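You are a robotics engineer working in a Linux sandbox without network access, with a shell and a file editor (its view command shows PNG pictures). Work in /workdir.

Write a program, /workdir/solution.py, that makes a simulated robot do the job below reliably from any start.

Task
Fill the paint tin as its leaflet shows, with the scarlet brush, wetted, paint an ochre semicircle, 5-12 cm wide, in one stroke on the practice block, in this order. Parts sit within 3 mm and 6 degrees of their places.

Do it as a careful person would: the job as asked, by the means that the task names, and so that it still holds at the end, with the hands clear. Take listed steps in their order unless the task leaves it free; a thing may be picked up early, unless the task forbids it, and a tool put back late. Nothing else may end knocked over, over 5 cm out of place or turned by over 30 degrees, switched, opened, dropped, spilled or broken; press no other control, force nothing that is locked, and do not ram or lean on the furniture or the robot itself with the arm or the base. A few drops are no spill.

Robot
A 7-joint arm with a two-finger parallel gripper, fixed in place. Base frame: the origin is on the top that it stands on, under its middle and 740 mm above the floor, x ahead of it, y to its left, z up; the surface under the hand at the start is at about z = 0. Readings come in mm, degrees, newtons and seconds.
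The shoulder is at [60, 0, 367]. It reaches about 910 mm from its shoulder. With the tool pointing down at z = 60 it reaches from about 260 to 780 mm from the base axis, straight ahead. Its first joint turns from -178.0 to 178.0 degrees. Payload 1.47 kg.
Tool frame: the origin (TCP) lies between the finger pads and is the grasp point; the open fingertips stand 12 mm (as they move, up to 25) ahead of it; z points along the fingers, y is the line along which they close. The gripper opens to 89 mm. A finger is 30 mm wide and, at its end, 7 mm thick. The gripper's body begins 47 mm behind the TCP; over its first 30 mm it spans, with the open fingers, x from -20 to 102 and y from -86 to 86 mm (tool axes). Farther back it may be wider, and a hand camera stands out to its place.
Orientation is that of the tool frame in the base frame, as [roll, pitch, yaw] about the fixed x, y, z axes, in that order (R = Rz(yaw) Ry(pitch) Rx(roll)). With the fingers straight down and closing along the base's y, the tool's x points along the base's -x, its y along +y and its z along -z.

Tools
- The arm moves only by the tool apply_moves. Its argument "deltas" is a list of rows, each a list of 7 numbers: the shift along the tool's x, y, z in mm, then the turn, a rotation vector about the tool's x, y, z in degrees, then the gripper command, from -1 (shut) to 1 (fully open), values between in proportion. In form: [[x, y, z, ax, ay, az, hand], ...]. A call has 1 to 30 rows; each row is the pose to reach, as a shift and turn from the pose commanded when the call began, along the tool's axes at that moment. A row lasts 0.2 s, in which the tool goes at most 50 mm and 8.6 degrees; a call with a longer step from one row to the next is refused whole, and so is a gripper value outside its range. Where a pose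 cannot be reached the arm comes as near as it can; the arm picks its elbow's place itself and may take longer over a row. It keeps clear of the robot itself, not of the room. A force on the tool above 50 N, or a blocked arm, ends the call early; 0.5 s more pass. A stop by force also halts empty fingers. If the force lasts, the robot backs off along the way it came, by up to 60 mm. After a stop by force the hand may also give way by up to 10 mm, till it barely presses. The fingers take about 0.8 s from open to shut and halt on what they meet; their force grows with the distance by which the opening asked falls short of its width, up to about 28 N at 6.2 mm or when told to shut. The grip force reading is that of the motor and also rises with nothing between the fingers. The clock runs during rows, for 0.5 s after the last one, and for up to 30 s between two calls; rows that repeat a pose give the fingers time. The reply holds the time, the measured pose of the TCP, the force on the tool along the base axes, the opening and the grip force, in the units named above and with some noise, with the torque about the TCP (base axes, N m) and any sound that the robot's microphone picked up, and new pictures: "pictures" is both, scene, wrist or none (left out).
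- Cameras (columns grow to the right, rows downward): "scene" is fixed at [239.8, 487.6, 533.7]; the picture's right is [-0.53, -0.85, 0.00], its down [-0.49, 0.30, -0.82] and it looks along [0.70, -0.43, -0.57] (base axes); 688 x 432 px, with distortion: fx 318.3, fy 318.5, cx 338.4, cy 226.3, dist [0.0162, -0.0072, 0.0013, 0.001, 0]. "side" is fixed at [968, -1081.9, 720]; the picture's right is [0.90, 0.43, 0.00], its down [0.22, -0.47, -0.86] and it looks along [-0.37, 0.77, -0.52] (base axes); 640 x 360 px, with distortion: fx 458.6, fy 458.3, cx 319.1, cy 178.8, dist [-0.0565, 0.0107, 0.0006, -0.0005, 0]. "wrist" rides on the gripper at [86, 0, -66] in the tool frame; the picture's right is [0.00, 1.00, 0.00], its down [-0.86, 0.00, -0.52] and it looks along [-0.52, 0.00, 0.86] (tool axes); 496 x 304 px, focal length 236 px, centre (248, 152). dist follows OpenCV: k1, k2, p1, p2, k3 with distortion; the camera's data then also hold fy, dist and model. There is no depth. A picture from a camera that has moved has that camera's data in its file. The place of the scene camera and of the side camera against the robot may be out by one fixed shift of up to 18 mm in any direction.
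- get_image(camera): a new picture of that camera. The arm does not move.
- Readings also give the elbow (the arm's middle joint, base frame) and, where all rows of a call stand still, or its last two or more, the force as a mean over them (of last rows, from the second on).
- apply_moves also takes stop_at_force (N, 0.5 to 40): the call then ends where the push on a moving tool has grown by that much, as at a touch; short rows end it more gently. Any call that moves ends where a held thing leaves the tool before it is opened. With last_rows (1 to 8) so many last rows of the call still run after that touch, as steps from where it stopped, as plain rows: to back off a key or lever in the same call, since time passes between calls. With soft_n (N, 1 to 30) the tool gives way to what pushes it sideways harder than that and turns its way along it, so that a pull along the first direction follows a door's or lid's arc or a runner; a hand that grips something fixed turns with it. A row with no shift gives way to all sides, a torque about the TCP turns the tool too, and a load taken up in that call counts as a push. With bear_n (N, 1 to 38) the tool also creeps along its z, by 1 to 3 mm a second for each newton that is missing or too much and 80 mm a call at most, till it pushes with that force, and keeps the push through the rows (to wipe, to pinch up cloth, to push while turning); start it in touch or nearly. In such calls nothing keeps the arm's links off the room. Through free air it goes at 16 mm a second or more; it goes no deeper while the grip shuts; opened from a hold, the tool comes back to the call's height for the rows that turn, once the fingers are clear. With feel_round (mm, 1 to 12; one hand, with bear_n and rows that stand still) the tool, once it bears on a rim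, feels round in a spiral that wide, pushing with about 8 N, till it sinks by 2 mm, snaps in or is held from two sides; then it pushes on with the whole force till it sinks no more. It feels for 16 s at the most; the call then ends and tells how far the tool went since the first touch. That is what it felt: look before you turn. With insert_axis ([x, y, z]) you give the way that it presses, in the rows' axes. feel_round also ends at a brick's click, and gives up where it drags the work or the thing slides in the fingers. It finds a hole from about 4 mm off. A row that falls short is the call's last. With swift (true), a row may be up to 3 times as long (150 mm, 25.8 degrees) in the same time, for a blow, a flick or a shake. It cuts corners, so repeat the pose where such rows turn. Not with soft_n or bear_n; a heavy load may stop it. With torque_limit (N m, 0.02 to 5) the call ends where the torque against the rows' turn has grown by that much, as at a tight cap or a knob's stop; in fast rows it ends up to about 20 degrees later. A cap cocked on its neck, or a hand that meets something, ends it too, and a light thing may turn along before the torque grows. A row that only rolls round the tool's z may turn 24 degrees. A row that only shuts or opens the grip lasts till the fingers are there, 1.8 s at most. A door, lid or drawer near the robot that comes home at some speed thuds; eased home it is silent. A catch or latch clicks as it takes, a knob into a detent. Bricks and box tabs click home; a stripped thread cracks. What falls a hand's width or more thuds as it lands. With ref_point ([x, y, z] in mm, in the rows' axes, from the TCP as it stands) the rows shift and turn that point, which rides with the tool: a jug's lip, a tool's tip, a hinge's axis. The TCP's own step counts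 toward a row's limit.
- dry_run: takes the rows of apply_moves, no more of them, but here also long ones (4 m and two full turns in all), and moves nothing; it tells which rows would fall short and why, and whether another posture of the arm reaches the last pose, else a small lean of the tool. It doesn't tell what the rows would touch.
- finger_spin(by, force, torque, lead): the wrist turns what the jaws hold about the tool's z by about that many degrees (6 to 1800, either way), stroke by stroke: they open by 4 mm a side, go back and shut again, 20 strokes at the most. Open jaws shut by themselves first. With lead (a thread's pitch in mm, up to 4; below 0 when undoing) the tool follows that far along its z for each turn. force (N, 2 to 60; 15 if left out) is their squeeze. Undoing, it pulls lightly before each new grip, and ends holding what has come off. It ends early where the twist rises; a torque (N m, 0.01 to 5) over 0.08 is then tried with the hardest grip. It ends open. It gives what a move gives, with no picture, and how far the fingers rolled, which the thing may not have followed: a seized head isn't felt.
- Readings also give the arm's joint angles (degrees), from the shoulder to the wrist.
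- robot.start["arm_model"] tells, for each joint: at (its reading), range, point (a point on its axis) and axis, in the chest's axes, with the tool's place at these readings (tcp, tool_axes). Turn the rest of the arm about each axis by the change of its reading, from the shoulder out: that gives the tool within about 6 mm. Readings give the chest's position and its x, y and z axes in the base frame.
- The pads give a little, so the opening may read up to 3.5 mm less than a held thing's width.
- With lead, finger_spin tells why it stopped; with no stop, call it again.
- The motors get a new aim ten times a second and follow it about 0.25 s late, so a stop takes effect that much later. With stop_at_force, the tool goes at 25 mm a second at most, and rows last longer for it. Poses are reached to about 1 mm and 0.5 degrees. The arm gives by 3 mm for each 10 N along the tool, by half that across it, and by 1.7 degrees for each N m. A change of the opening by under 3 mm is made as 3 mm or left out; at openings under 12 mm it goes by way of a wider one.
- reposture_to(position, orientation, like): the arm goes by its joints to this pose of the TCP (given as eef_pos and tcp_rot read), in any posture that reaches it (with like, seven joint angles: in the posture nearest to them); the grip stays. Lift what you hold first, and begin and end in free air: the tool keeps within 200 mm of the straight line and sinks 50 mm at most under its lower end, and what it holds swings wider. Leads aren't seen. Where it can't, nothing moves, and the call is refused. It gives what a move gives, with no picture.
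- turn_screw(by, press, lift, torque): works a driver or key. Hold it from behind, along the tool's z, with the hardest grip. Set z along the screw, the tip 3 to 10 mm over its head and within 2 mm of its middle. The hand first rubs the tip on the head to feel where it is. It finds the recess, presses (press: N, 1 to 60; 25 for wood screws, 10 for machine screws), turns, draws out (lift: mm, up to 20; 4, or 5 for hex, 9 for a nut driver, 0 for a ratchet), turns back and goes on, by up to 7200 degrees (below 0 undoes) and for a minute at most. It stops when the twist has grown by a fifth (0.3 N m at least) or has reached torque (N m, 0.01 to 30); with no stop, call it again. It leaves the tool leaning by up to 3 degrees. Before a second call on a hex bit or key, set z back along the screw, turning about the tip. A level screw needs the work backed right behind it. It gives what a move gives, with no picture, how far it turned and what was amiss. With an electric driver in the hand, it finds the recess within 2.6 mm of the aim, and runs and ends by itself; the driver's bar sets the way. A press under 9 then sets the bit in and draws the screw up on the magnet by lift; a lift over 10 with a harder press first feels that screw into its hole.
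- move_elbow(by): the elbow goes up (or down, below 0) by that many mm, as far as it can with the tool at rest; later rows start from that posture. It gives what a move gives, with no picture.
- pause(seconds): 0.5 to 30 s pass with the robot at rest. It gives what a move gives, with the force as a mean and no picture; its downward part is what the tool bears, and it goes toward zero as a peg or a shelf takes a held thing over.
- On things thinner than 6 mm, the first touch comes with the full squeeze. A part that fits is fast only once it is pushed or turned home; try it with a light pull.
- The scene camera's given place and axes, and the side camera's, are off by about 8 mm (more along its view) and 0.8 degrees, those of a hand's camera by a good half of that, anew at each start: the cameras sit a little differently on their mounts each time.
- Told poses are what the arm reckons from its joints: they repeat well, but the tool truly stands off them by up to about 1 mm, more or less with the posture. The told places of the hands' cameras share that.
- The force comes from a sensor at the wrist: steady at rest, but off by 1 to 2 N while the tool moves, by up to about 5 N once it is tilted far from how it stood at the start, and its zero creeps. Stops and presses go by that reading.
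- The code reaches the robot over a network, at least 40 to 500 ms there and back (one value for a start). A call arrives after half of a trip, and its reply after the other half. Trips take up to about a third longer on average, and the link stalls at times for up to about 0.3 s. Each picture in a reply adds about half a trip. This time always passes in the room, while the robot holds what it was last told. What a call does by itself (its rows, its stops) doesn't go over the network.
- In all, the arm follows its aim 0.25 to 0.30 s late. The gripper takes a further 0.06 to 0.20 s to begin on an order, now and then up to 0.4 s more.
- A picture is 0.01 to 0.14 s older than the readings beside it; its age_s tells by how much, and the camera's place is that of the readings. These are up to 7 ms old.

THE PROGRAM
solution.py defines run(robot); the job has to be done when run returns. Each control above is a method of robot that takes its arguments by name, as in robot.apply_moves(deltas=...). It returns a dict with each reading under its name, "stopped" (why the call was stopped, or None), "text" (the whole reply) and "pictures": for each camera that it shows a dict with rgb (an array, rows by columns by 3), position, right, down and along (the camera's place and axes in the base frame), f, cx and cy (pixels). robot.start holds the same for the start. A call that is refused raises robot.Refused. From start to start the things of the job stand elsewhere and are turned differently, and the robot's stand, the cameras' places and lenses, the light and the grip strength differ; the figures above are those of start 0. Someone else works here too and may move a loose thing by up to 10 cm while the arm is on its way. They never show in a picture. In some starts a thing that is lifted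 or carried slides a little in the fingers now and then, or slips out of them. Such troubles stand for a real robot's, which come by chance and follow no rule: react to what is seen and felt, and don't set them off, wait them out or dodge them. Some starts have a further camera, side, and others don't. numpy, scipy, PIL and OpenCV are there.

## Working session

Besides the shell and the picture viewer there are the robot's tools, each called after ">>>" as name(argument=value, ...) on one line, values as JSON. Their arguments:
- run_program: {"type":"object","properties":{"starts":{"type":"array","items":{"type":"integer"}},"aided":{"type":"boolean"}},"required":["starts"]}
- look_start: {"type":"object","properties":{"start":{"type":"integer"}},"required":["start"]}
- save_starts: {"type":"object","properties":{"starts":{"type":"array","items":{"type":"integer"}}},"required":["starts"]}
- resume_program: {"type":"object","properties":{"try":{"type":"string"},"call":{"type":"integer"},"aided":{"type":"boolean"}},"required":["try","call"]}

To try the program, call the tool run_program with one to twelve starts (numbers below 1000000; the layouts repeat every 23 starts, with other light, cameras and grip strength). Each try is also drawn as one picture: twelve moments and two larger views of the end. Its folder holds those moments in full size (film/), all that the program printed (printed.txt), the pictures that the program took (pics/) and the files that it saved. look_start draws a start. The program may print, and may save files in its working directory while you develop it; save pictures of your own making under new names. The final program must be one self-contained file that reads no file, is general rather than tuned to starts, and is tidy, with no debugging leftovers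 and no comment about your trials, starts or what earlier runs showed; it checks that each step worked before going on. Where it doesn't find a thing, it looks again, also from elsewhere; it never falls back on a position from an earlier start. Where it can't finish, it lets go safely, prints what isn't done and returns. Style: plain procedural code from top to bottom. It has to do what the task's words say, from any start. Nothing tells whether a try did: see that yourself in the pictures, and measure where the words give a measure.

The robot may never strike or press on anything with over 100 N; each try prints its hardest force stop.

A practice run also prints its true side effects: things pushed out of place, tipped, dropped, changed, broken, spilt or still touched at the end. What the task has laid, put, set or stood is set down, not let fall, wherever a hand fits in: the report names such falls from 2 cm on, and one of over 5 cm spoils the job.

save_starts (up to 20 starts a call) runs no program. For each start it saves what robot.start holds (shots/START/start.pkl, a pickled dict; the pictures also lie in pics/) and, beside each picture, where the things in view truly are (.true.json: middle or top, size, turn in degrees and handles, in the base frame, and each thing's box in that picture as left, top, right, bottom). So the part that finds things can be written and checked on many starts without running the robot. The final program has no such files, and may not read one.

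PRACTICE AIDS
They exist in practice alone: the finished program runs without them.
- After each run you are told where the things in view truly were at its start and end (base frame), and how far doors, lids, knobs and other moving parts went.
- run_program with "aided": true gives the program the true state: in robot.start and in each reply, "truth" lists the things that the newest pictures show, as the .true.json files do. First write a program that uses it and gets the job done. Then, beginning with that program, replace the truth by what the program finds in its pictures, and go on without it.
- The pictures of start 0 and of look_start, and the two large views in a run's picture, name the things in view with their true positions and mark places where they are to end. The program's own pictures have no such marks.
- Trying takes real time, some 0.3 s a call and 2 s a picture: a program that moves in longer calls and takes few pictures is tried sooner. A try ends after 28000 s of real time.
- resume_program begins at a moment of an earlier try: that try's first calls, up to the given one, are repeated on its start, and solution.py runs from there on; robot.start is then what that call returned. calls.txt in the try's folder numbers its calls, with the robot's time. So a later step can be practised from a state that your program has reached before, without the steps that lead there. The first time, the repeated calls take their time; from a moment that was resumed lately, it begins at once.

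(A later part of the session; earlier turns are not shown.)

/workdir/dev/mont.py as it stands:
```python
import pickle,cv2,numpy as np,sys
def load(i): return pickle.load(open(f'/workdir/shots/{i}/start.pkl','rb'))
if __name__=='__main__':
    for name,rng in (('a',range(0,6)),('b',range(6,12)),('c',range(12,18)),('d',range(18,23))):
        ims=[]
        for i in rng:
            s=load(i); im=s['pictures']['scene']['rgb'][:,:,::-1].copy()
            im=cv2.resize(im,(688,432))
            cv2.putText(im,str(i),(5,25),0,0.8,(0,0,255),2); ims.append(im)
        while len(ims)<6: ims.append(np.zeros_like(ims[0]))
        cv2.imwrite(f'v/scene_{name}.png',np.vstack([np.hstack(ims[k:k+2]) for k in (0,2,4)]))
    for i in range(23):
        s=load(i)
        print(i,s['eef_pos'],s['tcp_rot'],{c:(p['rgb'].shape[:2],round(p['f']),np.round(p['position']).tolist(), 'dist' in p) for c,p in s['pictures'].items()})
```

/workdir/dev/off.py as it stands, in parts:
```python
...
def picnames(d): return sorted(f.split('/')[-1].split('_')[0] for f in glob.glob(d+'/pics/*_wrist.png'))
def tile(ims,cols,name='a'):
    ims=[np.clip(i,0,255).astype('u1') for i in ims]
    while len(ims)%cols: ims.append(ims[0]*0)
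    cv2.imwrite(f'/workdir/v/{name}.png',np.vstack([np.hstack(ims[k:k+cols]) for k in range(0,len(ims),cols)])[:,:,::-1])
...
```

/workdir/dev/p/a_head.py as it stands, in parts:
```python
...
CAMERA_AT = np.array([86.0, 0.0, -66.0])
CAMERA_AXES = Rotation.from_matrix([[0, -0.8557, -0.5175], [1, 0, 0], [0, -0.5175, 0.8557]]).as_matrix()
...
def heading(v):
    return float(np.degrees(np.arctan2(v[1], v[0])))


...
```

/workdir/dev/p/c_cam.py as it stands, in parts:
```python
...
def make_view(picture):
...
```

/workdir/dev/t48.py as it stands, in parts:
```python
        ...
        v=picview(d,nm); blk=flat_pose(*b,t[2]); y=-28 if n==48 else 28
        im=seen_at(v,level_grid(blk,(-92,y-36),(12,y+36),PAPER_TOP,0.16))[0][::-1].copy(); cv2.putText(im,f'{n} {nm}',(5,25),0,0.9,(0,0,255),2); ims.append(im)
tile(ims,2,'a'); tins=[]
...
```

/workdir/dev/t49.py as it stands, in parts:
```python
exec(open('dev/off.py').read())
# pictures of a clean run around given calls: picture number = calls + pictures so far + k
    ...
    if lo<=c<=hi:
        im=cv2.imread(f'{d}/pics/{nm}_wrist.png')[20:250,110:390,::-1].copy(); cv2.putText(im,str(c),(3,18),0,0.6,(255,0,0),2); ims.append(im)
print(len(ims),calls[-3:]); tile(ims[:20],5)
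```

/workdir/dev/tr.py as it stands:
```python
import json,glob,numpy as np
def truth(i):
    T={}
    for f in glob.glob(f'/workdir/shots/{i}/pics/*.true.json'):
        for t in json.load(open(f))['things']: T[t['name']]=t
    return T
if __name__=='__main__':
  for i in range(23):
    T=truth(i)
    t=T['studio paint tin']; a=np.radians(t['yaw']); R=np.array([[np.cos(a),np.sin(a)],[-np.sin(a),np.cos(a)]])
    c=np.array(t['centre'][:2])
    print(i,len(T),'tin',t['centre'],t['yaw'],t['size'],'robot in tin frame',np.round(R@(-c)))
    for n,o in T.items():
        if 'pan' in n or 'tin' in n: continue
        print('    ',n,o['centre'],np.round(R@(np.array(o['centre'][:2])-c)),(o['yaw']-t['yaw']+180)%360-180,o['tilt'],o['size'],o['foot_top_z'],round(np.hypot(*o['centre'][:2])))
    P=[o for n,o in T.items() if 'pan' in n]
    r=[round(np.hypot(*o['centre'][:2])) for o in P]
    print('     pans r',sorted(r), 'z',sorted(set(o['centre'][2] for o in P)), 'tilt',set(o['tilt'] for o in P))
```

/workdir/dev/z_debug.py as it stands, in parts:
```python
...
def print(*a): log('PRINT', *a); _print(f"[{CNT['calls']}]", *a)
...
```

>>> run_program(starts=[56,57,58,59,60,61,62,63,64,65,66,67])

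```text
start 56: the program ran to its end; ended at 1191 s after 589 calls; force stops 0; side effects: none; picture: runs/045_start56/film.png
truly, at the start (base frame, mm): studio paint tin middle [469.0, 195.0, 17.0], turned -136.0 degrees; lemon yellow whole pan middle [662.0, 419.0, 18.0], turned -168.0 degrees; yellow ochre whole pan middle [511.0, 460.0, 6.0], turned -31.0 degrees; orange whole pan middle [644.0, 164.0, 18.0], turned -49.0 degrees; cadmium red whole pan middle [718.0, 300.0, 18.0], turned -71.0 degrees; rose whole pan middle [550.0, 397.0, 15.0], turned 32.0 degrees; violet whole pan middle [398.0, 261.0, 12.0], turned 72.0 degrees; cobalt blue whole pan middle [805.0, 321.0, 18.0], turned -1.0 degrees; turquoise whole pan middle [555.0, 297.0, 18.0], turned 31.0 degrees; sap green whole pan middle [712.0, 456.0, 18.0], turned -3.0 degrees; burnt umber whole pan middle [575.0, 339.0, 18.0], turned -90.0 degrees; lamp black whole pan middle [509.0, 327.0, 18.0], turned -25.0 degrees; chinese white whole pan middle [731.0, 145.0, 18.0], turned -174.0 degrees; travel brush tube middle [718.0, 225.0, 24.0], turned -136.0 degrees; scarlet brush middle [332.0, -60.0, 27.0], turned 44.0 degrees; practice block middle [314.0, 61.0, 16.0], turned -136.0 degrees
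truly, at the end (base frame, mm): studio paint tin middle [469.0, 195.0, 17.0], turned -136.0 degrees; lemon yellow whole pan middle [537.0, 211.0, 22.0], turned -137.0 degrees; yellow ochre whole pan middle [520.0, 194.0, 22.0], turned -137.0 degrees; orange whole pan middle [502.0, 178.0, 22.0], turned 44.0 degrees; cadmium red whole pan middle [486.0, 161.0, 22.0], turned -136.0 degrees; rose whole pan middle [468.0, 144.0, 22.0], turned -136.0 degrees; violet whole pan middle [450.0, 128.0, 22.0], turned 44.0 degrees; cobalt blue whole pan middle [506.0, 244.0, 22.0], turned 44.0 degrees; turquoise whole pan middle [488.0, 227.0, 22.0], turned 43.0 degrees; sap green whole pan middle [470.0, 211.0, 22.0], turned -136.0 degrees; burnt umber whole pan middle [453.0, 194.0, 22.0], turned 43.0 degrees; lamp black whole pan middle [436.0, 178.0, 22.0], turned -136.0 degrees; chinese white whole pan middle [419.0, 162.0, 22.0], turned 44.0 degrees; travel brush tube middle [438.0, 229.0, 21.0], turned -136.0 degrees; scarlet brush middle [333.0, -59.0, 27.0], turned 44.0 degrees; practice block middle [314.0, 61.0, 16.0], turned -136.0 degrees
Trying again: the arm stopped on its way (the held thing left the tool; the commanded pose is now the measured one)
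The tin is filled and the semicircle is painted.

start 57: the program ran to its end; ended at 933 s after 465 calls; force stops 0; side effects: none; picture: runs/045_start57/film.png
truly, at the start (base frame, mm): studio paint tin middle [417.0, 92.0, 17.0], turned -135.0 degrees; lemon yellow whole pan middle [700.0, 358.0, 18.0], turned -97.0 degrees; yellow ochre whole pan middle [581.0, 257.0, 18.0], turned -102.0 degrees; orange whole pan middle [629.0, 47.0, 18.0], turned 128.0 degrees; cadmium red whole pan middle [770.0, 216.0, 18.0], turned 165.0 degrees; rose whole pan middle [475.0, 283.0, 12.0], turned 43.0 degrees; violet whole pan middle [229.0, 120.0, 6.0], turned -113.0 degrees; cobalt blue whole pan middle [716.0, 201.0, 18.0], turned -3.0 degrees; turquoise whole pan middle [676.0, 310.0, 18.0], turned -144.0 degrees; sap green whole pan middle [484.0, 417.0, 6.0], turned -18.0 degrees; burnt umber whole pan middle [413.0, 372.0, 6.0], turned -114.0 degrees; lamp black whole pan middle [665.0, 404.0, 18.0], turned -69.0 degrees; chinese white whole pan middle [629.0, 138.0, 18.0], turned -40.0 degrees; travel brush tube middle [665.0, 127.0, 24.0], turned -135.0 degrees; scarlet brush middle [286.0, -166.0, 27.0], turned 45.0 degrees; practice block middle [265.0, -46.0, 16.0], turned -135.0 degrees
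truly, at the end (base frame, mm): studio paint tin middle [417.0, 92.0, 17.0], turned -135.0 degrees; lemon yellow whole pan middle [485.0, 109.0, 22.0], turned 45.0 degrees; yellow ochre whole pan middle [468.0, 92.0, 22.0], turned -135.0 degrees; orange whole pan middle [452.0, 75.0, 22.0], turned -135.0 degrees; cadmium red whole pan middle [435.0, 58.0, 22.0], turned -135.0 degrees; rose whole pan middle [418.0, 41.0, 22.0], turned 45.0 degrees; violet whole pan middle [401.0, 24.0, 22.0], turned -134.0 degrees; cobalt blue whole pan middle [453.0, 141.0, 22.0], turned 45.0 degrees; turquoise whole pan middle [436.0, 124.0, 22.0], turned -135.0 degrees; sap green whole pan middle [419.0, 107.0, 22.0], turned 45.0 degrees; burnt umber whole pan middle [402.0, 91.0, 22.0], turned 45.0 degrees; lamp black whole pan middle [384.0, 74.0, 22.0], turned -135.0 degrees; chinese white whole pan middle [369.0, 57.0, 22.0], turned -135.0 degrees; travel brush tube middle [385.0, 125.0, 20.0], turned -135.0 degrees; scarlet brush middle [287.0, -166.0, 27.0], turned 46.0 degrees; practice block middle [265.0, -46.0, 16.0], turned -135.0 degrees
The tin is filled and the semicircle is painted.

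start 58: the program ran to its end; ended at 926 s after 496 calls; force stops 0; side effects: none; picture: runs/045_start58/film.png
truly, at the start (base frame, mm): studio paint tin middle [509.0, -184.0, 17.0], turned -45.0 degrees; lemon yellow whole pan middle [315.0, -36.0, 18.0], turned 124.0 degrees; yellow ochre whole pan middle [392.0, -32.0, 18.0], turned 62.0 degrees; orange whole pan middle [423.0, 23.0, 18.0], turned 138.0 degrees; cadmium red whole pan middle [450.0, 148.0, 18.0], turned -131.0 degrees; rose whole pan middle [296.0, 51.0, 18.0], turned 26.0 degrees; violet whole pan middle [306.0, -133.0, 10.0], turned -95.0 degrees; cobalt blue whole pan middle [320.0, 136.0, 18.0], turned -96.0 degrees; turquoise whole pan middle [231.0, 35.0, 18.0], turned 149.0 degrees; sap green whole pan middle [190.0, -201.0, 6.0], turned -172.0 degrees; burnt umber whole pan middle [191.0, -137.0, 6.0], turned -119.0 degrees; lamp black whole pan middle [239.0, -167.0, 6.0], turned 177.0 degrees; chinese white whole pan middle [563.0, 51.0, 18.0], turned 113.0 degrees; travel brush tube middle [474.0, 64.0, 24.0], turned -45.0 degrees; scarlet brush middle [767.0, -315.0, 27.0], turned 135.0 degrees; practice block middle [647.0, -336.0, 16.0], turned -45.0 degrees
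truly, at the end (base frame, mm): studio paint tin middle [509.0, -184.0, 17.0], turned -45.0 degrees; lemon yellow whole pan middle [492.0, -116.0, 22.0], turned 135.0 degrees; yellow ochre whole pan middle [510.0, -133.0, 22.0], turned 135.0 degrees; orange whole pan middle [526.0, -150.0, 22.0], turned 135.0 degrees; cadmium red whole pan middle [542.0, -167.0, 22.0], turned 135.0 degrees; rose whole pan middle [560.0, -183.0, 22.0], turned -45.0 degrees; violet whole pan middle [576.0, -200.0, 22.0], turned -45.0 degrees; cobalt blue whole pan middle [460.0, -149.0, 22.0], turned -45.0 degrees; turquoise whole pan middle [477.0, -166.0, 22.0], turned -45.0 degrees; sap green whole pan middle [494.0, -183.0, 22.0], turned -45.0 degrees; burnt umber whole pan middle [510.0, -200.0, 22.0], turned 135.0 degrees; lamp black whole pan middle [527.0, -216.0, 22.0], turned 135.0 degrees; chinese white whole pan middle [544.0, -234.0, 22.0], turned -45.0 degrees; travel brush tube middle [476.0, -216.0, 20.0], turned -45.0 degrees; scarlet brush middle [766.0, -315.0, 27.0], turned 134.0 degrees; practice block middle [647.0, -336.0, 16.0], turned -45.0 degrees
Trying again: it did not go into its place
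The tin is filled and the semicircle is painted.

start 59: the program ran to its end; ended at 989 s after 488 calls; force stops 0; side effects: none; picture: runs/045_start59/film.png
truly, at the start (base frame, mm): studio paint tin middle [230.0, 360.0, 17.0], turned -90.0 degrees; lemon yellow whole pan middle [252.0, 695.0, 18.0], turned 169.0 degrees; yellow ochre whole pan middle [132.0, 610.0, 12.0], turned -139.0 degrees; orange whole pan middle [431.0, 549.0, 18.0], turned -162.0 degrees; cadmium red whole pan middle [463.0, 608.0, 18.0], turned -114.0 degrees; rose whole pan middle [161.0, 505.0, 18.0], turned 41.0 degrees; violet whole pan middle [238.0, 580.0, 18.0], turned 78.0 degrees; cobalt blue whole pan middle [435.0, 657.0, 18.0], turned 22.0 degrees; turquoise whole pan middle [208.0, 723.0, 18.0], turned 32.0 degrees; sap green whole pan middle [160.0, 704.0, 18.0], turned -124.0 degrees; burnt umber whole pan middle [181.0, 652.0, 18.0], turned 158.0 degrees; lamp black whole pan middle [227.0, 645.0, 18.0], turned -23.0 degrees; chinese white whole pan middle [415.0, 488.0, 18.0], turned 149.0 degrees; travel brush tube middle [380.0, 560.0, 24.0], turned -90.0 degrees; scarlet brush middle [320.0, 85.0, 27.0], turned 90.0 degrees; practice block middle [220.0, 155.0, 16.0], turned -90.0 degrees
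truly, at the end (base frame, mm): studio paint tin middle [230.0, 360.0, 17.0], turned -90.0 degrees; lemon yellow whole pan middle [267.0, 419.0, 22.0], turned 90.0 degrees; yellow ochre whole pan middle [266.0, 396.0, 22.0], turned 90.0 degrees; orange whole pan middle [267.0, 373.0, 22.0], turned -90.0 degrees; cadmium red whole pan middle [266.0, 349.0, 22.0], turned 90.0 degrees; rose whole pan middle [266.0, 325.0, 22.0], turned -90.0 degrees; violet whole pan middle [267.0, 301.0, 22.0], turned -89.0 degrees; cobalt blue whole pan middle [221.0, 420.0, 22.0], turned 90.0 degrees; turquoise whole pan middle [220.0, 396.0, 22.0], turned 90.0 degrees; sap green whole pan middle [221.0, 372.0, 22.0], turned -90.0 degrees; burnt umber whole pan middle [220.0, 349.0, 22.0], turned -90.0 degrees; lamp black whole pan middle [220.0, 325.0, 22.0], turned -90.0 degrees; chinese white whole pan middle [221.0, 300.0, 22.0], turned 90.0 degrees; travel brush tube middle [184.0, 361.0, 20.0], turned -90.0 degrees; scarlet brush middle [321.0, 83.0, 27.0], turned 91.0 degrees; practice block middle [220.0, 155.0, 16.0], turned -90.0 degrees
Trying again: the pan did not show as it was
The tin is filled and the semicircle is painted.

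start 60: the program ran to its end; ended at 958 s after 526 calls; force stops 0; side effects: none; picture: runs/045_start60/film.png
truly, at the start (base frame, mm): studio paint tin middle [230.0, 410.0, 17.0], turned -90.0 degrees; lemon yellow whole pan middle [259.0, 586.0, 18.0], turned -14.0 degrees; yellow ochre whole pan middle [174.0, 787.0, 18.0], turned 66.0 degrees; orange whole pan middle [482.0, 433.0, 10.0], turned 6.0 degrees; cadmium red whole pan middle [355.0, 697.0, 18.0], turned 29.0 degrees; rose whole pan middle [132.0, 606.0, 10.0], turned -7.0 degrees; violet whole pan middle [177.0, 678.0, 18.0], turned 28.0 degrees; cobalt blue whole pan middle [262.0, 777.0, 18.0], turned -131.0 degrees; turquoise whole pan middle [251.0, 672.0, 18.0], turned 18.0 degrees; sap green whole pan middle [90.0, 344.0, 6.0], turned 46.0 degrees; burnt umber whole pan middle [192.0, 585.0, 18.0], turned 73.0 degrees; lamp black whole pan middle [99.0, 727.0, 6.0], turned 50.0 degrees; chinese white whole pan middle [312.0, 530.0, 18.0], turned 42.0 degrees; travel brush tube middle [380.0, 610.0, 24.0], turned -90.0 degrees; scarlet brush middle [320.0, 135.0, 27.0], turned 90.0 degrees; practice block middle [220.0, 205.0, 16.0], turned -90.0 degrees
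truly, at the end (base frame, mm): studio paint tin middle [230.0, 410.0, 17.0], turned -90.0 degrees; lemon yellow whole pan middle [265.0, 469.0, 22.0], turned -90.0 degrees; yellow ochre whole pan middle [265.0, 445.0, 22.0], turned 90.0 degrees; orange whole pan middle [265.0, 421.0, 22.0], turned 90.0 degrees; cadmium red whole pan middle [266.0, 398.0, 22.0], turned 90.0 degrees; rose whole pan middle [266.0, 375.0, 22.0], turned -90.0 degrees; violet whole pan middle [265.0, 350.0, 22.0], turned -90.0 degrees; cobalt blue whole pan middle [219.0, 469.0, 22.0], turned -90.0 degrees; turquoise whole pan middle [219.0, 445.0, 22.0], turned 90.0 degrees; sap green whole pan middle [220.0, 422.0, 22.0], turned 90.0 degrees; burnt umber whole pan middle [219.0, 399.0, 22.0], turned -90.0 degrees; lamp black whole pan middle [220.0, 374.0, 22.0], turned 90.0 degrees; chinese white whole pan middle [219.0, 351.0, 22.0], turned -90.0 degrees; travel brush tube middle [183.0, 411.0, 20.0], turned -90.0 degrees; scarlet brush middle [320.0, 137.0, 27.0], turned 90.0 degrees; practice block middle [220.0, 205.0, 16.0], turned -90.0 degrees
Trying again: the thing slipped out of the fingers
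The tin is filled and the semicircle is painted.

start 61: the program ran to its end; ended at 958 s after 474 calls; force stops 0; side effects: none; picture: runs/045_start61/film.png
truly, at the start (base frame, mm): studio paint tin middle [241.0, 354.0, 17.0], turned -89.0 degrees; lemon yellow whole pan middle [259.0, 739.0, 18.0], turned 170.0 degrees; yellow ochre whole pan middle [254.0, 499.0, 18.0], turned 24.0 degrees; orange whole pan middle [339.0, 518.0, 18.0], turned 148.0 degrees; cadmium red whole pan middle [342.0, 737.0, 18.0], turned -51.0 degrees; rose whole pan middle [219.0, 699.0, 18.0], turned 163.0 degrees; violet whole pan middle [148.0, 592.0, 14.0], turned -96.0 degrees; cobalt blue whole pan middle [279.0, 654.0, 18.0], turned 89.0 degrees; turquoise whole pan middle [46.0, 587.0, 6.0], turned -63.0 degrees; sap green whole pan middle [145.0, 440.0, 13.0], turned -75.0 degrees; burnt umber whole pan middle [81.0, 255.0, 6.0], turned -100.0 degrees; lamp black whole pan middle [172.0, 495.0, 18.0], turned 90.0 degrees; chinese white whole pan middle [421.0, 559.0, 18.0], turned -174.0 degrees; travel brush tube middle [389.0, 556.0, 24.0], turned -89.0 degrees; scarlet brush middle [335.0, 80.0, 27.0], turned 91.0 degrees; practice block middle [234.0, 149.0, 16.0], turned -89.0 degrees
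truly, at the end (base frame, mm): studio paint tin middle [240.0, 353.0, 17.0], turned -89.0 degrees; lemon yellow whole pan middle [275.0, 413.0, 22.0], turned 91.0 degrees; yellow ochre whole pan middle [276.0, 389.0, 22.0], turned 91.0 degrees; orange whole pan middle [276.0, 365.0, 22.0], turned 91.0 degrees; cadmium red whole pan middle [276.0, 341.0, 22.0], turned 91.0 degrees; rose whole pan middle [276.0, 318.0, 22.0], turned -89.0 degrees; violet whole pan middle [277.0, 294.0, 22.0], turned -89.0 degrees; cobalt blue whole pan middle [229.0, 412.0, 22.0], turned 91.0 degrees; turquoise whole pan middle [230.0, 388.0, 22.0], turned -89.0 degrees; sap green whole pan middle [230.0, 364.0, 22.0], turned 91.0 degrees; burnt umber whole pan middle [231.0, 341.0, 22.0], turned 91.0 degrees; lamp black whole pan middle [230.0, 317.0, 22.0], turned -89.0 degrees; chinese white whole pan middle [231.0, 293.0, 22.0], turned 90.0 degrees; travel brush tube middle [195.0, 354.0, 21.0], turned -89.0 degrees; scarlet brush middle [334.0, 81.0, 27.0], turned 91.0 degrees; practice block middle [234.0, 149.0, 16.0], turned -89.0 degrees
The tin is filled and the semicircle is painted.

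start 62: the program ran to its end; ended at 822 s after 447 calls; force stops 0; side effects: none; picture: runs/045_start62/film.png
truly, at the start (base frame, mm): studio paint tin middle [230.0, 310.0, 17.0], turned -90.0 degrees; lemon yellow whole pan middle [256.0, 654.0, 18.0], turned 124.0 degrees; yellow ochre whole pan middle [117.0, 274.0, 6.0], turned 175.0 degrees; orange whole pan middle [454.0, 400.0, 18.0], turned 172.0 degrees; cadmium red whole pan middle [412.0, 589.0, 18.0], turned 127.0 degrees; rose whole pan middle [203.0, 460.0, 18.0], turned -7.0 degrees; violet whole pan middle [48.0, 567.0, 6.0], turned -6.0 degrees; cobalt blue whole pan middle [264.0, 421.0, 18.0], turned 97.0 degrees; turquoise whole pan middle [251.0, 610.0, 18.0], turned -96.0 degrees; sap green whole pan middle [197.0, 659.0, 18.0], turned 137.0 degrees; burnt umber whole pan middle [158.0, 504.0, 18.0], turned -78.0 degrees; lamp black whole pan middle [96.0, 585.0, 6.0], turned 129.0 degrees; chinese white whole pan middle [446.0, 498.0, 18.0], turned -20.0 degrees; travel brush tube middle [380.0, 510.0, 24.0], turned -90.0 degrees; scarlet brush middle [320.0, 35.0, 27.0], turned 90.0 degrees; practice block middle [220.0, 105.0, 16.0], turned -90.0 degrees
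truly, at the end (base frame, mm): studio paint tin middle [230.0, 310.0, 17.0], turned -90.0 degrees; lemon yellow whole pan middle [267.0, 369.0, 22.0], turned 90.0 degrees; yellow ochre whole pan middle [267.0, 345.0, 22.0], turned -90.0 degrees; orange whole pan middle [266.0, 321.0, 22.0], turned 89.0 degrees; cadmium red whole pan middle [267.0, 297.0, 22.0], turned 90.0 degrees; rose whole pan middle [267.0, 274.0, 22.0], turned -90.0 degrees; violet whole pan middle [267.0, 250.0, 22.0], turned -89.0 degrees; cobalt blue whole pan middle [220.0, 369.0, 22.0], turned -90.0 degrees; turquoise whole pan middle [221.0, 346.0, 22.0], turned -90.0 degrees; sap green whole pan middle [221.0, 321.0, 22.0], turned 90.0 degrees; burnt umber whole pan middle [221.0, 297.0, 22.0], turned 90.0 degrees; lamp black whole pan middle [221.0, 273.0, 22.0], turned 90.0 degrees; chinese white whole pan middle [221.0, 250.0, 22.0], turned 90.0 degrees; travel brush tube middle [184.0, 310.0, 20.0], turned -90.0 degrees; scarlet brush middle [321.0, 35.0, 27.0], turned 89.0 degrees; practice block middle [220.0, 105.0, 16.0], turned -90.0 degrees
The tin is filled and the semicircle is painted.

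start 63: the program ran to its end; ended at 1046 s after 553 calls; force stops 0; side effects: none; picture: runs/045_start63/film.png
truly, at the start (base frame, mm): studio paint tin middle [509.0, -184.0, 17.0], turned -45.0 degrees; lemon yellow whole pan middle [415.0, -227.0, 6.0], turned 38.0 degrees; yellow ochre whole pan middle [341.0, -147.0, 14.0], turned -83.0 degrees; orange whole pan middle [555.0, 91.0, 18.0], turned -176.0 degrees; cadmium red whole pan middle [397.0, 31.0, 18.0], turned 126.0 degrees; rose whole pan middle [366.0, -57.0, 18.0], turned -82.0 degrees; violet whole pan middle [286.0, -24.0, 18.0], turned 152.0 degrees; cobalt blue whole pan middle [453.0, 168.0, 18.0], turned 57.0 degrees; turquoise whole pan middle [236.0, -140.0, 6.0], turned 132.0 degrees; sap green whole pan middle [493.0, -352.0, 6.0], turned -107.0 degrees; burnt umber whole pan middle [218.0, -206.0, 6.0], turned 137.0 degrees; lamp black whole pan middle [288.0, 47.0, 18.0], turned 88.0 degrees; chinese white whole pan middle [513.0, 130.0, 18.0], turned -176.0 degrees; travel brush tube middle [474.0, 64.0, 24.0], turned -45.0 degrees; scarlet brush middle [767.0, -315.0, 27.0], turned 135.0 degrees; practice block middle [647.0, -336.0, 16.0], turned -45.0 degrees
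truly, at the end (base frame, mm): studio paint tin middle [507.0, -182.0, 17.0], turned -45.0 degrees; lemon yellow whole pan middle [490.0, -114.0, 22.0], turned 135.0 degrees; yellow ochre whole pan middle [507.0, -131.0, 22.0], turned 135.0 degrees; orange whole pan middle [524.0, -148.0, 22.0], turned -45.0 degrees; cadmium red whole pan middle [541.0, -165.0, 22.0], turned -45.0 degrees; rose whole pan middle [557.0, -182.0, 22.0], turned -45.0 degrees; violet whole pan middle [575.0, -199.0, 22.0], turned 135.0 degrees; cobalt blue whole pan middle [458.0, -147.0, 22.0], turned 135.0 degrees; turquoise whole pan middle [475.0, -163.0, 22.0], turned -45.0 degrees; sap green whole pan middle [492.0, -180.0, 22.0], turned -45.0 degrees; burnt umber whole pan middle [509.0, -198.0, 22.0], turned 135.0 degrees; lamp black whole pan middle [525.0, -214.0, 22.0], turned 135.0 degrees; chinese white whole pan middle [542.0, -232.0, 22.0], turned 135.0 degrees; travel brush tube middle [474.0, 64.0, 24.0], turned -45.0 degrees; scarlet brush middle [767.0, -315.0, 27.0], turned 135.0 degrees; practice block middle [647.0, -336.0, 16.0], turned -45.0 degrees
Trying again: the fingers did not shut on the thing
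Trying again: the fingers did not shut on the thing
Trying again: the fingers did not shut on the thing
Trying again: the fingers did not shut on the thing
Trying again: the fingers did not shut on the thing
Trying again: the fingers did not shut on the thing
Trying again: the fingers did not shut on the thing
Not done: the tube, the semicircle, putting the brush back

start 64: the program ran to its end; ended at 1016 s after 476 calls; force stops 1, the hardest at 50 N; side effects: none; picture: runs/045_start64/film.png
truly, at the start (base frame, mm): studio paint tin middle [505.0, 238.0, 17.0], turned 0.0 degrees; lemon yellow whole pan middle [273.0, 193.0, 18.0], turned 37.0 degrees; yellow ochre whole pan middle [137.0, 220.0, 18.0], turned -92.0 degrees; orange whole pan middle [385.0, 371.0, 18.0], turned 55.0 degrees; cadmium red whole pan middle [136.0, 275.0, 18.0], turned 65.0 degrees; rose whole pan middle [402.0, 134.0, 10.0], turned 65.0 degrees; violet whole pan middle [336.0, 213.0, 18.0], turned -174.0 degrees; cobalt blue whole pan middle [110.0, 341.0, 18.0], turned -176.0 degrees; turquoise whole pan middle [352.0, -43.0, 6.0], turned -135.0 degrees; sap green whole pan middle [671.0, 99.0, 6.0], turned 16.0 degrees; burnt umber whole pan middle [461.0, 127.0, 6.0], turned -23.0 degrees; lamp black whole pan middle [211.0, 155.0, 18.0], turned 84.0 degrees; chinese white whole pan middle [329.0, 351.0, 18.0], turned -114.0 degrees; travel brush tube middle [305.0, 388.0, 24.0], turned 0.0 degrees; scarlet brush middle [780.0, 327.0, 27.0], turned 180.0 degrees; practice block middle [710.0, 227.0, 16.0], turned 0.0 degrees
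truly, at the end (base frame, mm): studio paint tin middle [505.0, 238.0, 17.0], turned 0.0 degrees; lemon yellow whole pan middle [446.0, 274.0, 22.0], turned 180.0 degrees; yellow ochre whole pan middle [470.0, 274.0, 22.0], turned 0.0 degrees; orange whole pan middle [494.0, 274.0, 22.0], turned 180.0 degrees; cadmium red whole pan middle [517.0, 274.0, 22.0], turned 0.0 degrees; rose whole pan middle [541.0, 274.0, 22.0], turned 0.0 degrees; violet whole pan middle [565.0, 274.0, 22.0], turned -180.0 degrees; cobalt blue whole pan middle [446.0, 228.0, 22.0], turned 1.0 degrees; turquoise whole pan middle [469.0, 227.0, 22.0], turned 0.0 degrees; sap green whole pan middle [493.0, 228.0, 22.0], turned -180.0 degrees; burnt umber whole pan middle [517.0, 228.0, 22.0], turned 180.0 degrees; lamp black whole pan middle [540.0, 228.0, 22.0], turned 0.0 degrees; chinese white whole pan middle [565.0, 228.0, 22.0], turned 180.0 degrees; travel brush tube middle [504.0, 191.0, 20.0], turned 0.0 degrees; scarlet brush middle [782.0, 326.0, 27.0], turned -180.0 degrees; practice block middle [710.0, 227.0, 16.0], turned 0.0 degrees
Trying again: the pan did not show as it was
Trying again: the thing slipped out of the fingers
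Trying again: the fingers did not shut on the thing
The tin is filled and the semicircle is painted.

start 65: the program ran to its end; ended at 942 s after 469 calls; force stops 0; side effects: none; picture: runs/045_start65/film.png
truly, at the start (base frame, mm): studio paint tin middle [237.0, 349.0, 17.0], turned -92.0 degrees; lemon yellow whole pan middle [224.0, 501.0, 18.0], turned 78.0 degrees; yellow ochre whole pan middle [177.0, 716.0, 18.0], turned 31.0 degrees; orange whole pan middle [447.0, 267.0, 18.0], turned -155.0 degrees; cadmium red whole pan middle [393.0, 667.0, 18.0], turned 90.0 degrees; rose whole pan middle [66.0, 592.0, 6.0], turned 170.0 degrees; violet whole pan middle [89.0, 504.0, 6.0], turned -96.0 degrees; cobalt blue whole pan middle [345.0, 690.0, 18.0], turned -10.0 degrees; turquoise whole pan middle [157.0, 612.0, 15.0], turned 68.0 degrees; sap green whole pan middle [208.0, 660.0, 18.0], turned 59.0 degrees; burnt umber whole pan middle [235.0, 601.0, 18.0], turned -37.0 degrees; lamp black whole pan middle [196.0, 551.0, 18.0], turned 60.0 degrees; chinese white whole pan middle [345.0, 471.0, 18.0], turned 10.0 degrees; travel brush tube middle [395.0, 543.0, 24.0], turned -92.0 degrees; scarlet brush middle [316.0, 71.0, 27.0], turned 88.0 degrees; practice block middle [219.0, 145.0, 16.0], turned -92.0 degrees
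truly, at the end (base frame, mm): studio paint tin middle [237.0, 349.0, 17.0], turned -92.0 degrees; lemon yellow whole pan middle [275.0, 407.0, 22.0], turned 88.0 degrees; yellow ochre whole pan middle [274.0, 383.0, 22.0], turned -92.0 degrees; orange whole pan middle [274.0, 360.0, 22.0], turned 88.0 degrees; cadmium red whole pan middle [273.0, 335.0, 22.0], turned 88.0 degrees; rose whole pan middle [272.0, 312.0, 22.0], turned 88.0 degrees; violet whole pan middle [271.0, 288.0, 22.0], turned 88.0 degrees; cobalt blue whole pan middle [229.0, 409.0, 22.0], turned -92.0 degrees; turquoise whole pan middle [228.0, 385.0, 22.0], turned 88.0 degrees; sap green whole pan middle [228.0, 361.0, 22.0], turned 87.0 degrees; burnt umber whole pan middle [226.0, 337.0, 22.0], turned 88.0 degrees; lamp black whole pan middle [225.0, 313.0, 22.0], turned -92.0 degrees; chinese white whole pan middle [225.0, 289.0, 22.0], turned -92.0 degrees; travel brush tube middle [191.0, 351.0, 20.0], turned -92.0 degrees; scarlet brush middle [316.0, 71.0, 27.0], turned 89.0 degrees; practice block middle [219.0, 145.0, 16.0], turned -92.0 degrees
Trying again: the pan did not show as seated
The tin is filled and the semicircle is painted.

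start 66: the program ran to its end; ended at 961 s after 543 calls; force stops 0; side effects: none; picture: runs/045_start66/film.png
truly, at the start (base frame, mm): studio paint tin middle [453.0, 127.0, 17.0], turned -135.0 degrees; lemon yellow whole pan middle [577.0, 305.0, 18.0], turned 44.0 degrees; yellow ochre whole pan middle [592.0, 403.0, 12.0], turned -132.0 degrees; orange whole pan middle [755.0, 132.0, 18.0], turned 37.0 degrees; cadmium red whole pan middle [779.0, 312.0, 18.0], turned 168.0 degrees; rose whole pan middle [717.0, 355.0, 18.0], turned 166.0 degrees; violet whole pan middle [269.0, 139.0, 6.0], turned -167.0 degrees; cobalt blue whole pan middle [616.0, 240.0, 18.0], turned 19.0 degrees; turquoise whole pan middle [634.0, 351.0, 18.0], turned 91.0 degrees; sap green whole pan middle [653.0, 456.0, 14.0], turned -133.0 degrees; burnt umber whole pan middle [323.0, 139.0, 10.0], turned 135.0 degrees; lamp black whole pan middle [389.0, 214.0, 10.0], turned -75.0 degrees; chinese white whole pan middle [637.0, -34.0, 13.0], turned 101.0 degrees; travel brush tube middle [700.0, 162.0, 24.0], turned -135.0 degrees; scarlet brush middle [322.0, -131.0, 27.0], turned 45.0 degrees; practice block middle [301.0, -11.0, 16.0], turned -135.0 degrees
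truly, at the end (base frame, mm): studio paint tin middle [453.0, 127.0, 17.0], turned -135.0 degrees; lemon yellow whole pan middle [520.0, 144.0, 22.0], turned 45.0 degrees; yellow ochre whole pan middle [503.0, 127.0, 22.0], turned -135.0 degrees; orange whole pan middle [486.0, 111.0, 22.0], turned 45.0 degrees; cadmium red whole pan middle [470.0, 94.0, 22.0], turned 45.0 degrees; rose whole pan middle [453.0, 77.0, 22.0], turned -135.0 degrees; violet whole pan middle [436.0, 60.0, 22.0], turned 45.0 degrees; cobalt blue whole pan middle [487.0, 176.0, 22.0], turned 45.0 degrees; turquoise whole pan middle [470.0, 160.0, 22.0], turned 45.0 degrees; sap green whole pan middle [454.0, 143.0, 22.0], turned -135.0 degrees; burnt umber whole pan middle [437.0, 127.0, 22.0], turned -135.0 degrees; lamp black whole pan middle [420.0, 109.0, 22.0], turned -135.0 degrees; chinese white whole pan middle [403.0, 92.0, 22.0], turned 45.0 degrees; travel brush tube middle [591.0, 177.0, 16.0], turned -135.0 degrees; scarlet brush middle [322.0, -131.0, 27.0], turned 45.0 degrees; practice block middle [301.0, -11.0, 16.0], turned -135.0 degrees
Trying again: the arm stopped on its way (the held thing left the tool; the commanded pose is now the measured one)
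Trying again: the arm stopped on its way (the held thing left the tool; the commanded pose is now the measured one)
Trying again: the fingers did not shut on the thing
Trying again: the fingers did not shut on the thing
Trying again: the fingers did not shut on the thing
Trying again: the fingers did not shut on the thing
Trying again: the fingers did not shut on the thing
Not done: the tube, the semicircle, putting the brush back

start 67: the program ran to its end; ended at 931 s after 479 calls; force stops 0; side effects: none; picture: runs/045_start67/film.png
truly, at the start (base frame, mm): studio paint tin middle [230.0, 310.0, 17.0], turned -90.0 degrees; lemon yellow whole pan middle [249.0, 518.0, 18.0], turned -103.0 degrees; yellow ochre whole pan middle [131.0, 232.0, 12.0], turned -79.0 degrees; orange whole pan middle [340.0, 492.0, 18.0], turned 121.0 degrees; cadmium red whole pan middle [325.0, 565.0, 18.0], turned -176.0 degrees; rose whole pan middle [254.0, 453.0, 18.0], turned 120.0 degrees; violet whole pan middle [162.0, 677.0, 18.0], turned -66.0 degrees; cobalt blue whole pan middle [441.0, 547.0, 18.0], turned -140.0 degrees; turquoise whole pan middle [83.0, 637.0, 6.0], turned 51.0 degrees; sap green whole pan middle [125.0, 350.0, 6.0], turned 108.0 degrees; burnt umber whole pan middle [204.0, 466.0, 18.0], turned 97.0 degrees; lamp black whole pan middle [131.0, 552.0, 6.0], turned 18.0 degrees; chinese white whole pan middle [443.0, 326.0, 18.0], turned -95.0 degrees; travel brush tube middle [381.0, 510.0, 24.0], turned -90.0 degrees; scarlet brush middle [320.0, 35.0, 27.0], turned 90.0 degrees; practice block middle [220.0, 105.0, 16.0], turned -90.0 degrees
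truly, at the end (base frame, mm): studio paint tin middle [230.0, 310.0, 17.0], turned -90.0 degrees; lemon yellow whole pan middle [266.0, 370.0, 22.0], turned -90.0 degrees; yellow ochre whole pan middle [265.0, 346.0, 22.0], turned -90.0 degrees; orange whole pan middle [265.0, 323.0, 22.0], turned -90.0 degrees; cadmium red whole pan middle [265.0, 299.0, 22.0], turned -90.0 degrees; rose whole pan middle [266.0, 274.0, 22.0], turned 90.0 degrees; violet whole pan middle [265.0, 251.0, 22.0], turned -90.0 degrees; cobalt blue whole pan middle [219.0, 370.0, 22.0], turned -90.0 degrees; turquoise whole pan middle [219.0, 347.0, 22.0], turned 90.0 degrees; sap green whole pan middle [219.0, 323.0, 22.0], turned -90.0 degrees; burnt umber whole pan middle [219.0, 299.0, 22.0], turned -90.0 degrees; lamp black whole pan middle [219.0, 275.0, 22.0], turned -90.0 degrees; chinese white whole pan middle [219.0, 251.0, 22.0], turned -90.0 degrees; travel brush tube middle [184.0, 311.0, 20.0], turned -90.0 degrees; scarlet brush middle [320.0, 37.0, 27.0], turned 90.0 degrees; practice block middle [220.0, 105.0, 16.0], turned -90.0 degrees
The tin is filled and the semicircle is painted.
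```

```bash
cd /workdir; python3 - <<'E'
exec(open('dev/off.py').read())
ims=[]
for n,c in ((63,[474,64,24]),(66,[591,177,16.5])):
    d=f'runs/045_start{n}'; names=sorted(picnames(d),key=int)
    for nm in names[-14:]:
        v=make_view({**json.load(open(f'{d}/pics/{nm}_wrist.json')),'rgb':np.zeros((2,2,3))}); R=v['told'][1]@CAMERA_AXES.T
        print(n,nm,(v['told'][0]-R@CAMERA_AT).round(1),'z',R[:,2].round(2),'yaw',round(heading(R[:,0]),1))
    for nm in (names[-11],names[-7],names[-4],names[-1]):
        im=cv2.imread(f'{d}/pics/{nm}_wrist.png')[:,60:436,::-1].copy(); cv2.putText(im,f'{n} {nm}',(3,18),0,0.6,(255,0,0),2); ims.append(im)
tile(ims,4)
E
```

```text
63 509 [ 509.2 -198.5   77.1] z [-0.    0.01 -1.  ] yaw -45.0
63 514 [286.5  45.5  77.2] z [ 0. -0. -1.] yaw -91.2
63 521 [ 527.  -215.1   77.5] z [-0. -0. -1.] yaw -45.2
63 526 [ 526.2 -215.    77.4] z [-0. -0. -1.] yaw -45.2
63 530 [515.4 132.2  76.9] z [ 0. -0. -1.] yaw 3.5
63 537 [ 543.4 -232.4   77. ] z [-0. -0. -1.] yaw -45.1
63 543 [ 542.9 -231.9   77.2] z [ 0.01  0.   -1.  ] yaw -45.1
63 547 [469.9  67.4  73.7] z [-0.  0. -1.] yaw -45.0
63 550 [462.2  82.2  81.3] z [-0.  0. -1.] yaw -39.3
63 560 [460.2  79.5  83.8] z [ 0. -0. -1.] yaw -39.7
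63 570 [460.7  80.   84.8] z [ 0. -0. -1.] yaw -39.9
63 581 [460.9  79.9  84.4] z [ 0. -0. -1.] yaw -40.0
63 591 [461.2  80.2  84.8] z [ 0. -0. -1.] yaw -39.6
63 601 [460.9  79.9  85. ] z [ 0. -0. -1.] yaw -39.8
66 507 [597.2 182.4  99.3] z [ 0.  0. -1.] yaw -42.4
66 509 [602.7 163.4  99. ] z [ 0.  0. -1.] yaw 77.7
66 512 [596.7 161.4  85.8] z [ 0.26  0.42 -0.87] yaw -122.3
66 517 [605.1 174.   77. ] z [-0. -0. -1.] yaw -115.6
66 524 [401.8  91.9  76.9] z [ 0. -0. -1.] yaw -134.9
66 529 [401.9  91.9  76.8] z [ 0. -0. -1.] yaw -134.9
66 533 [701.6 164.8  74.1] z [ 0. -0. -1.] yaw -134.9
66 543 [701.  163.3  73.7] z [-0.  0. -1.] yaw -135.0
66 547 [700.2 167.7  74.4] z [-0. -0. -1.] yaw -129.8
66 550 [706.5 166.1  82.1] z [-0.01 -0.   -1.  ] yaw -132.4
66 560 [709.3 165.1  92.8] z [ 0. -0. -1.] yaw -140.0
66 570 [708.7 169.1 104. ] z [-0.  0. -1.] yaw -134.1
66 581 [707.4 171.6 108.2] z [-0.   -0.01 -1.  ] yaw -135.3
66 591 [708.2 169.7 108.8] z [-0.01 -0.   -1.  ] yaw -135.4
```

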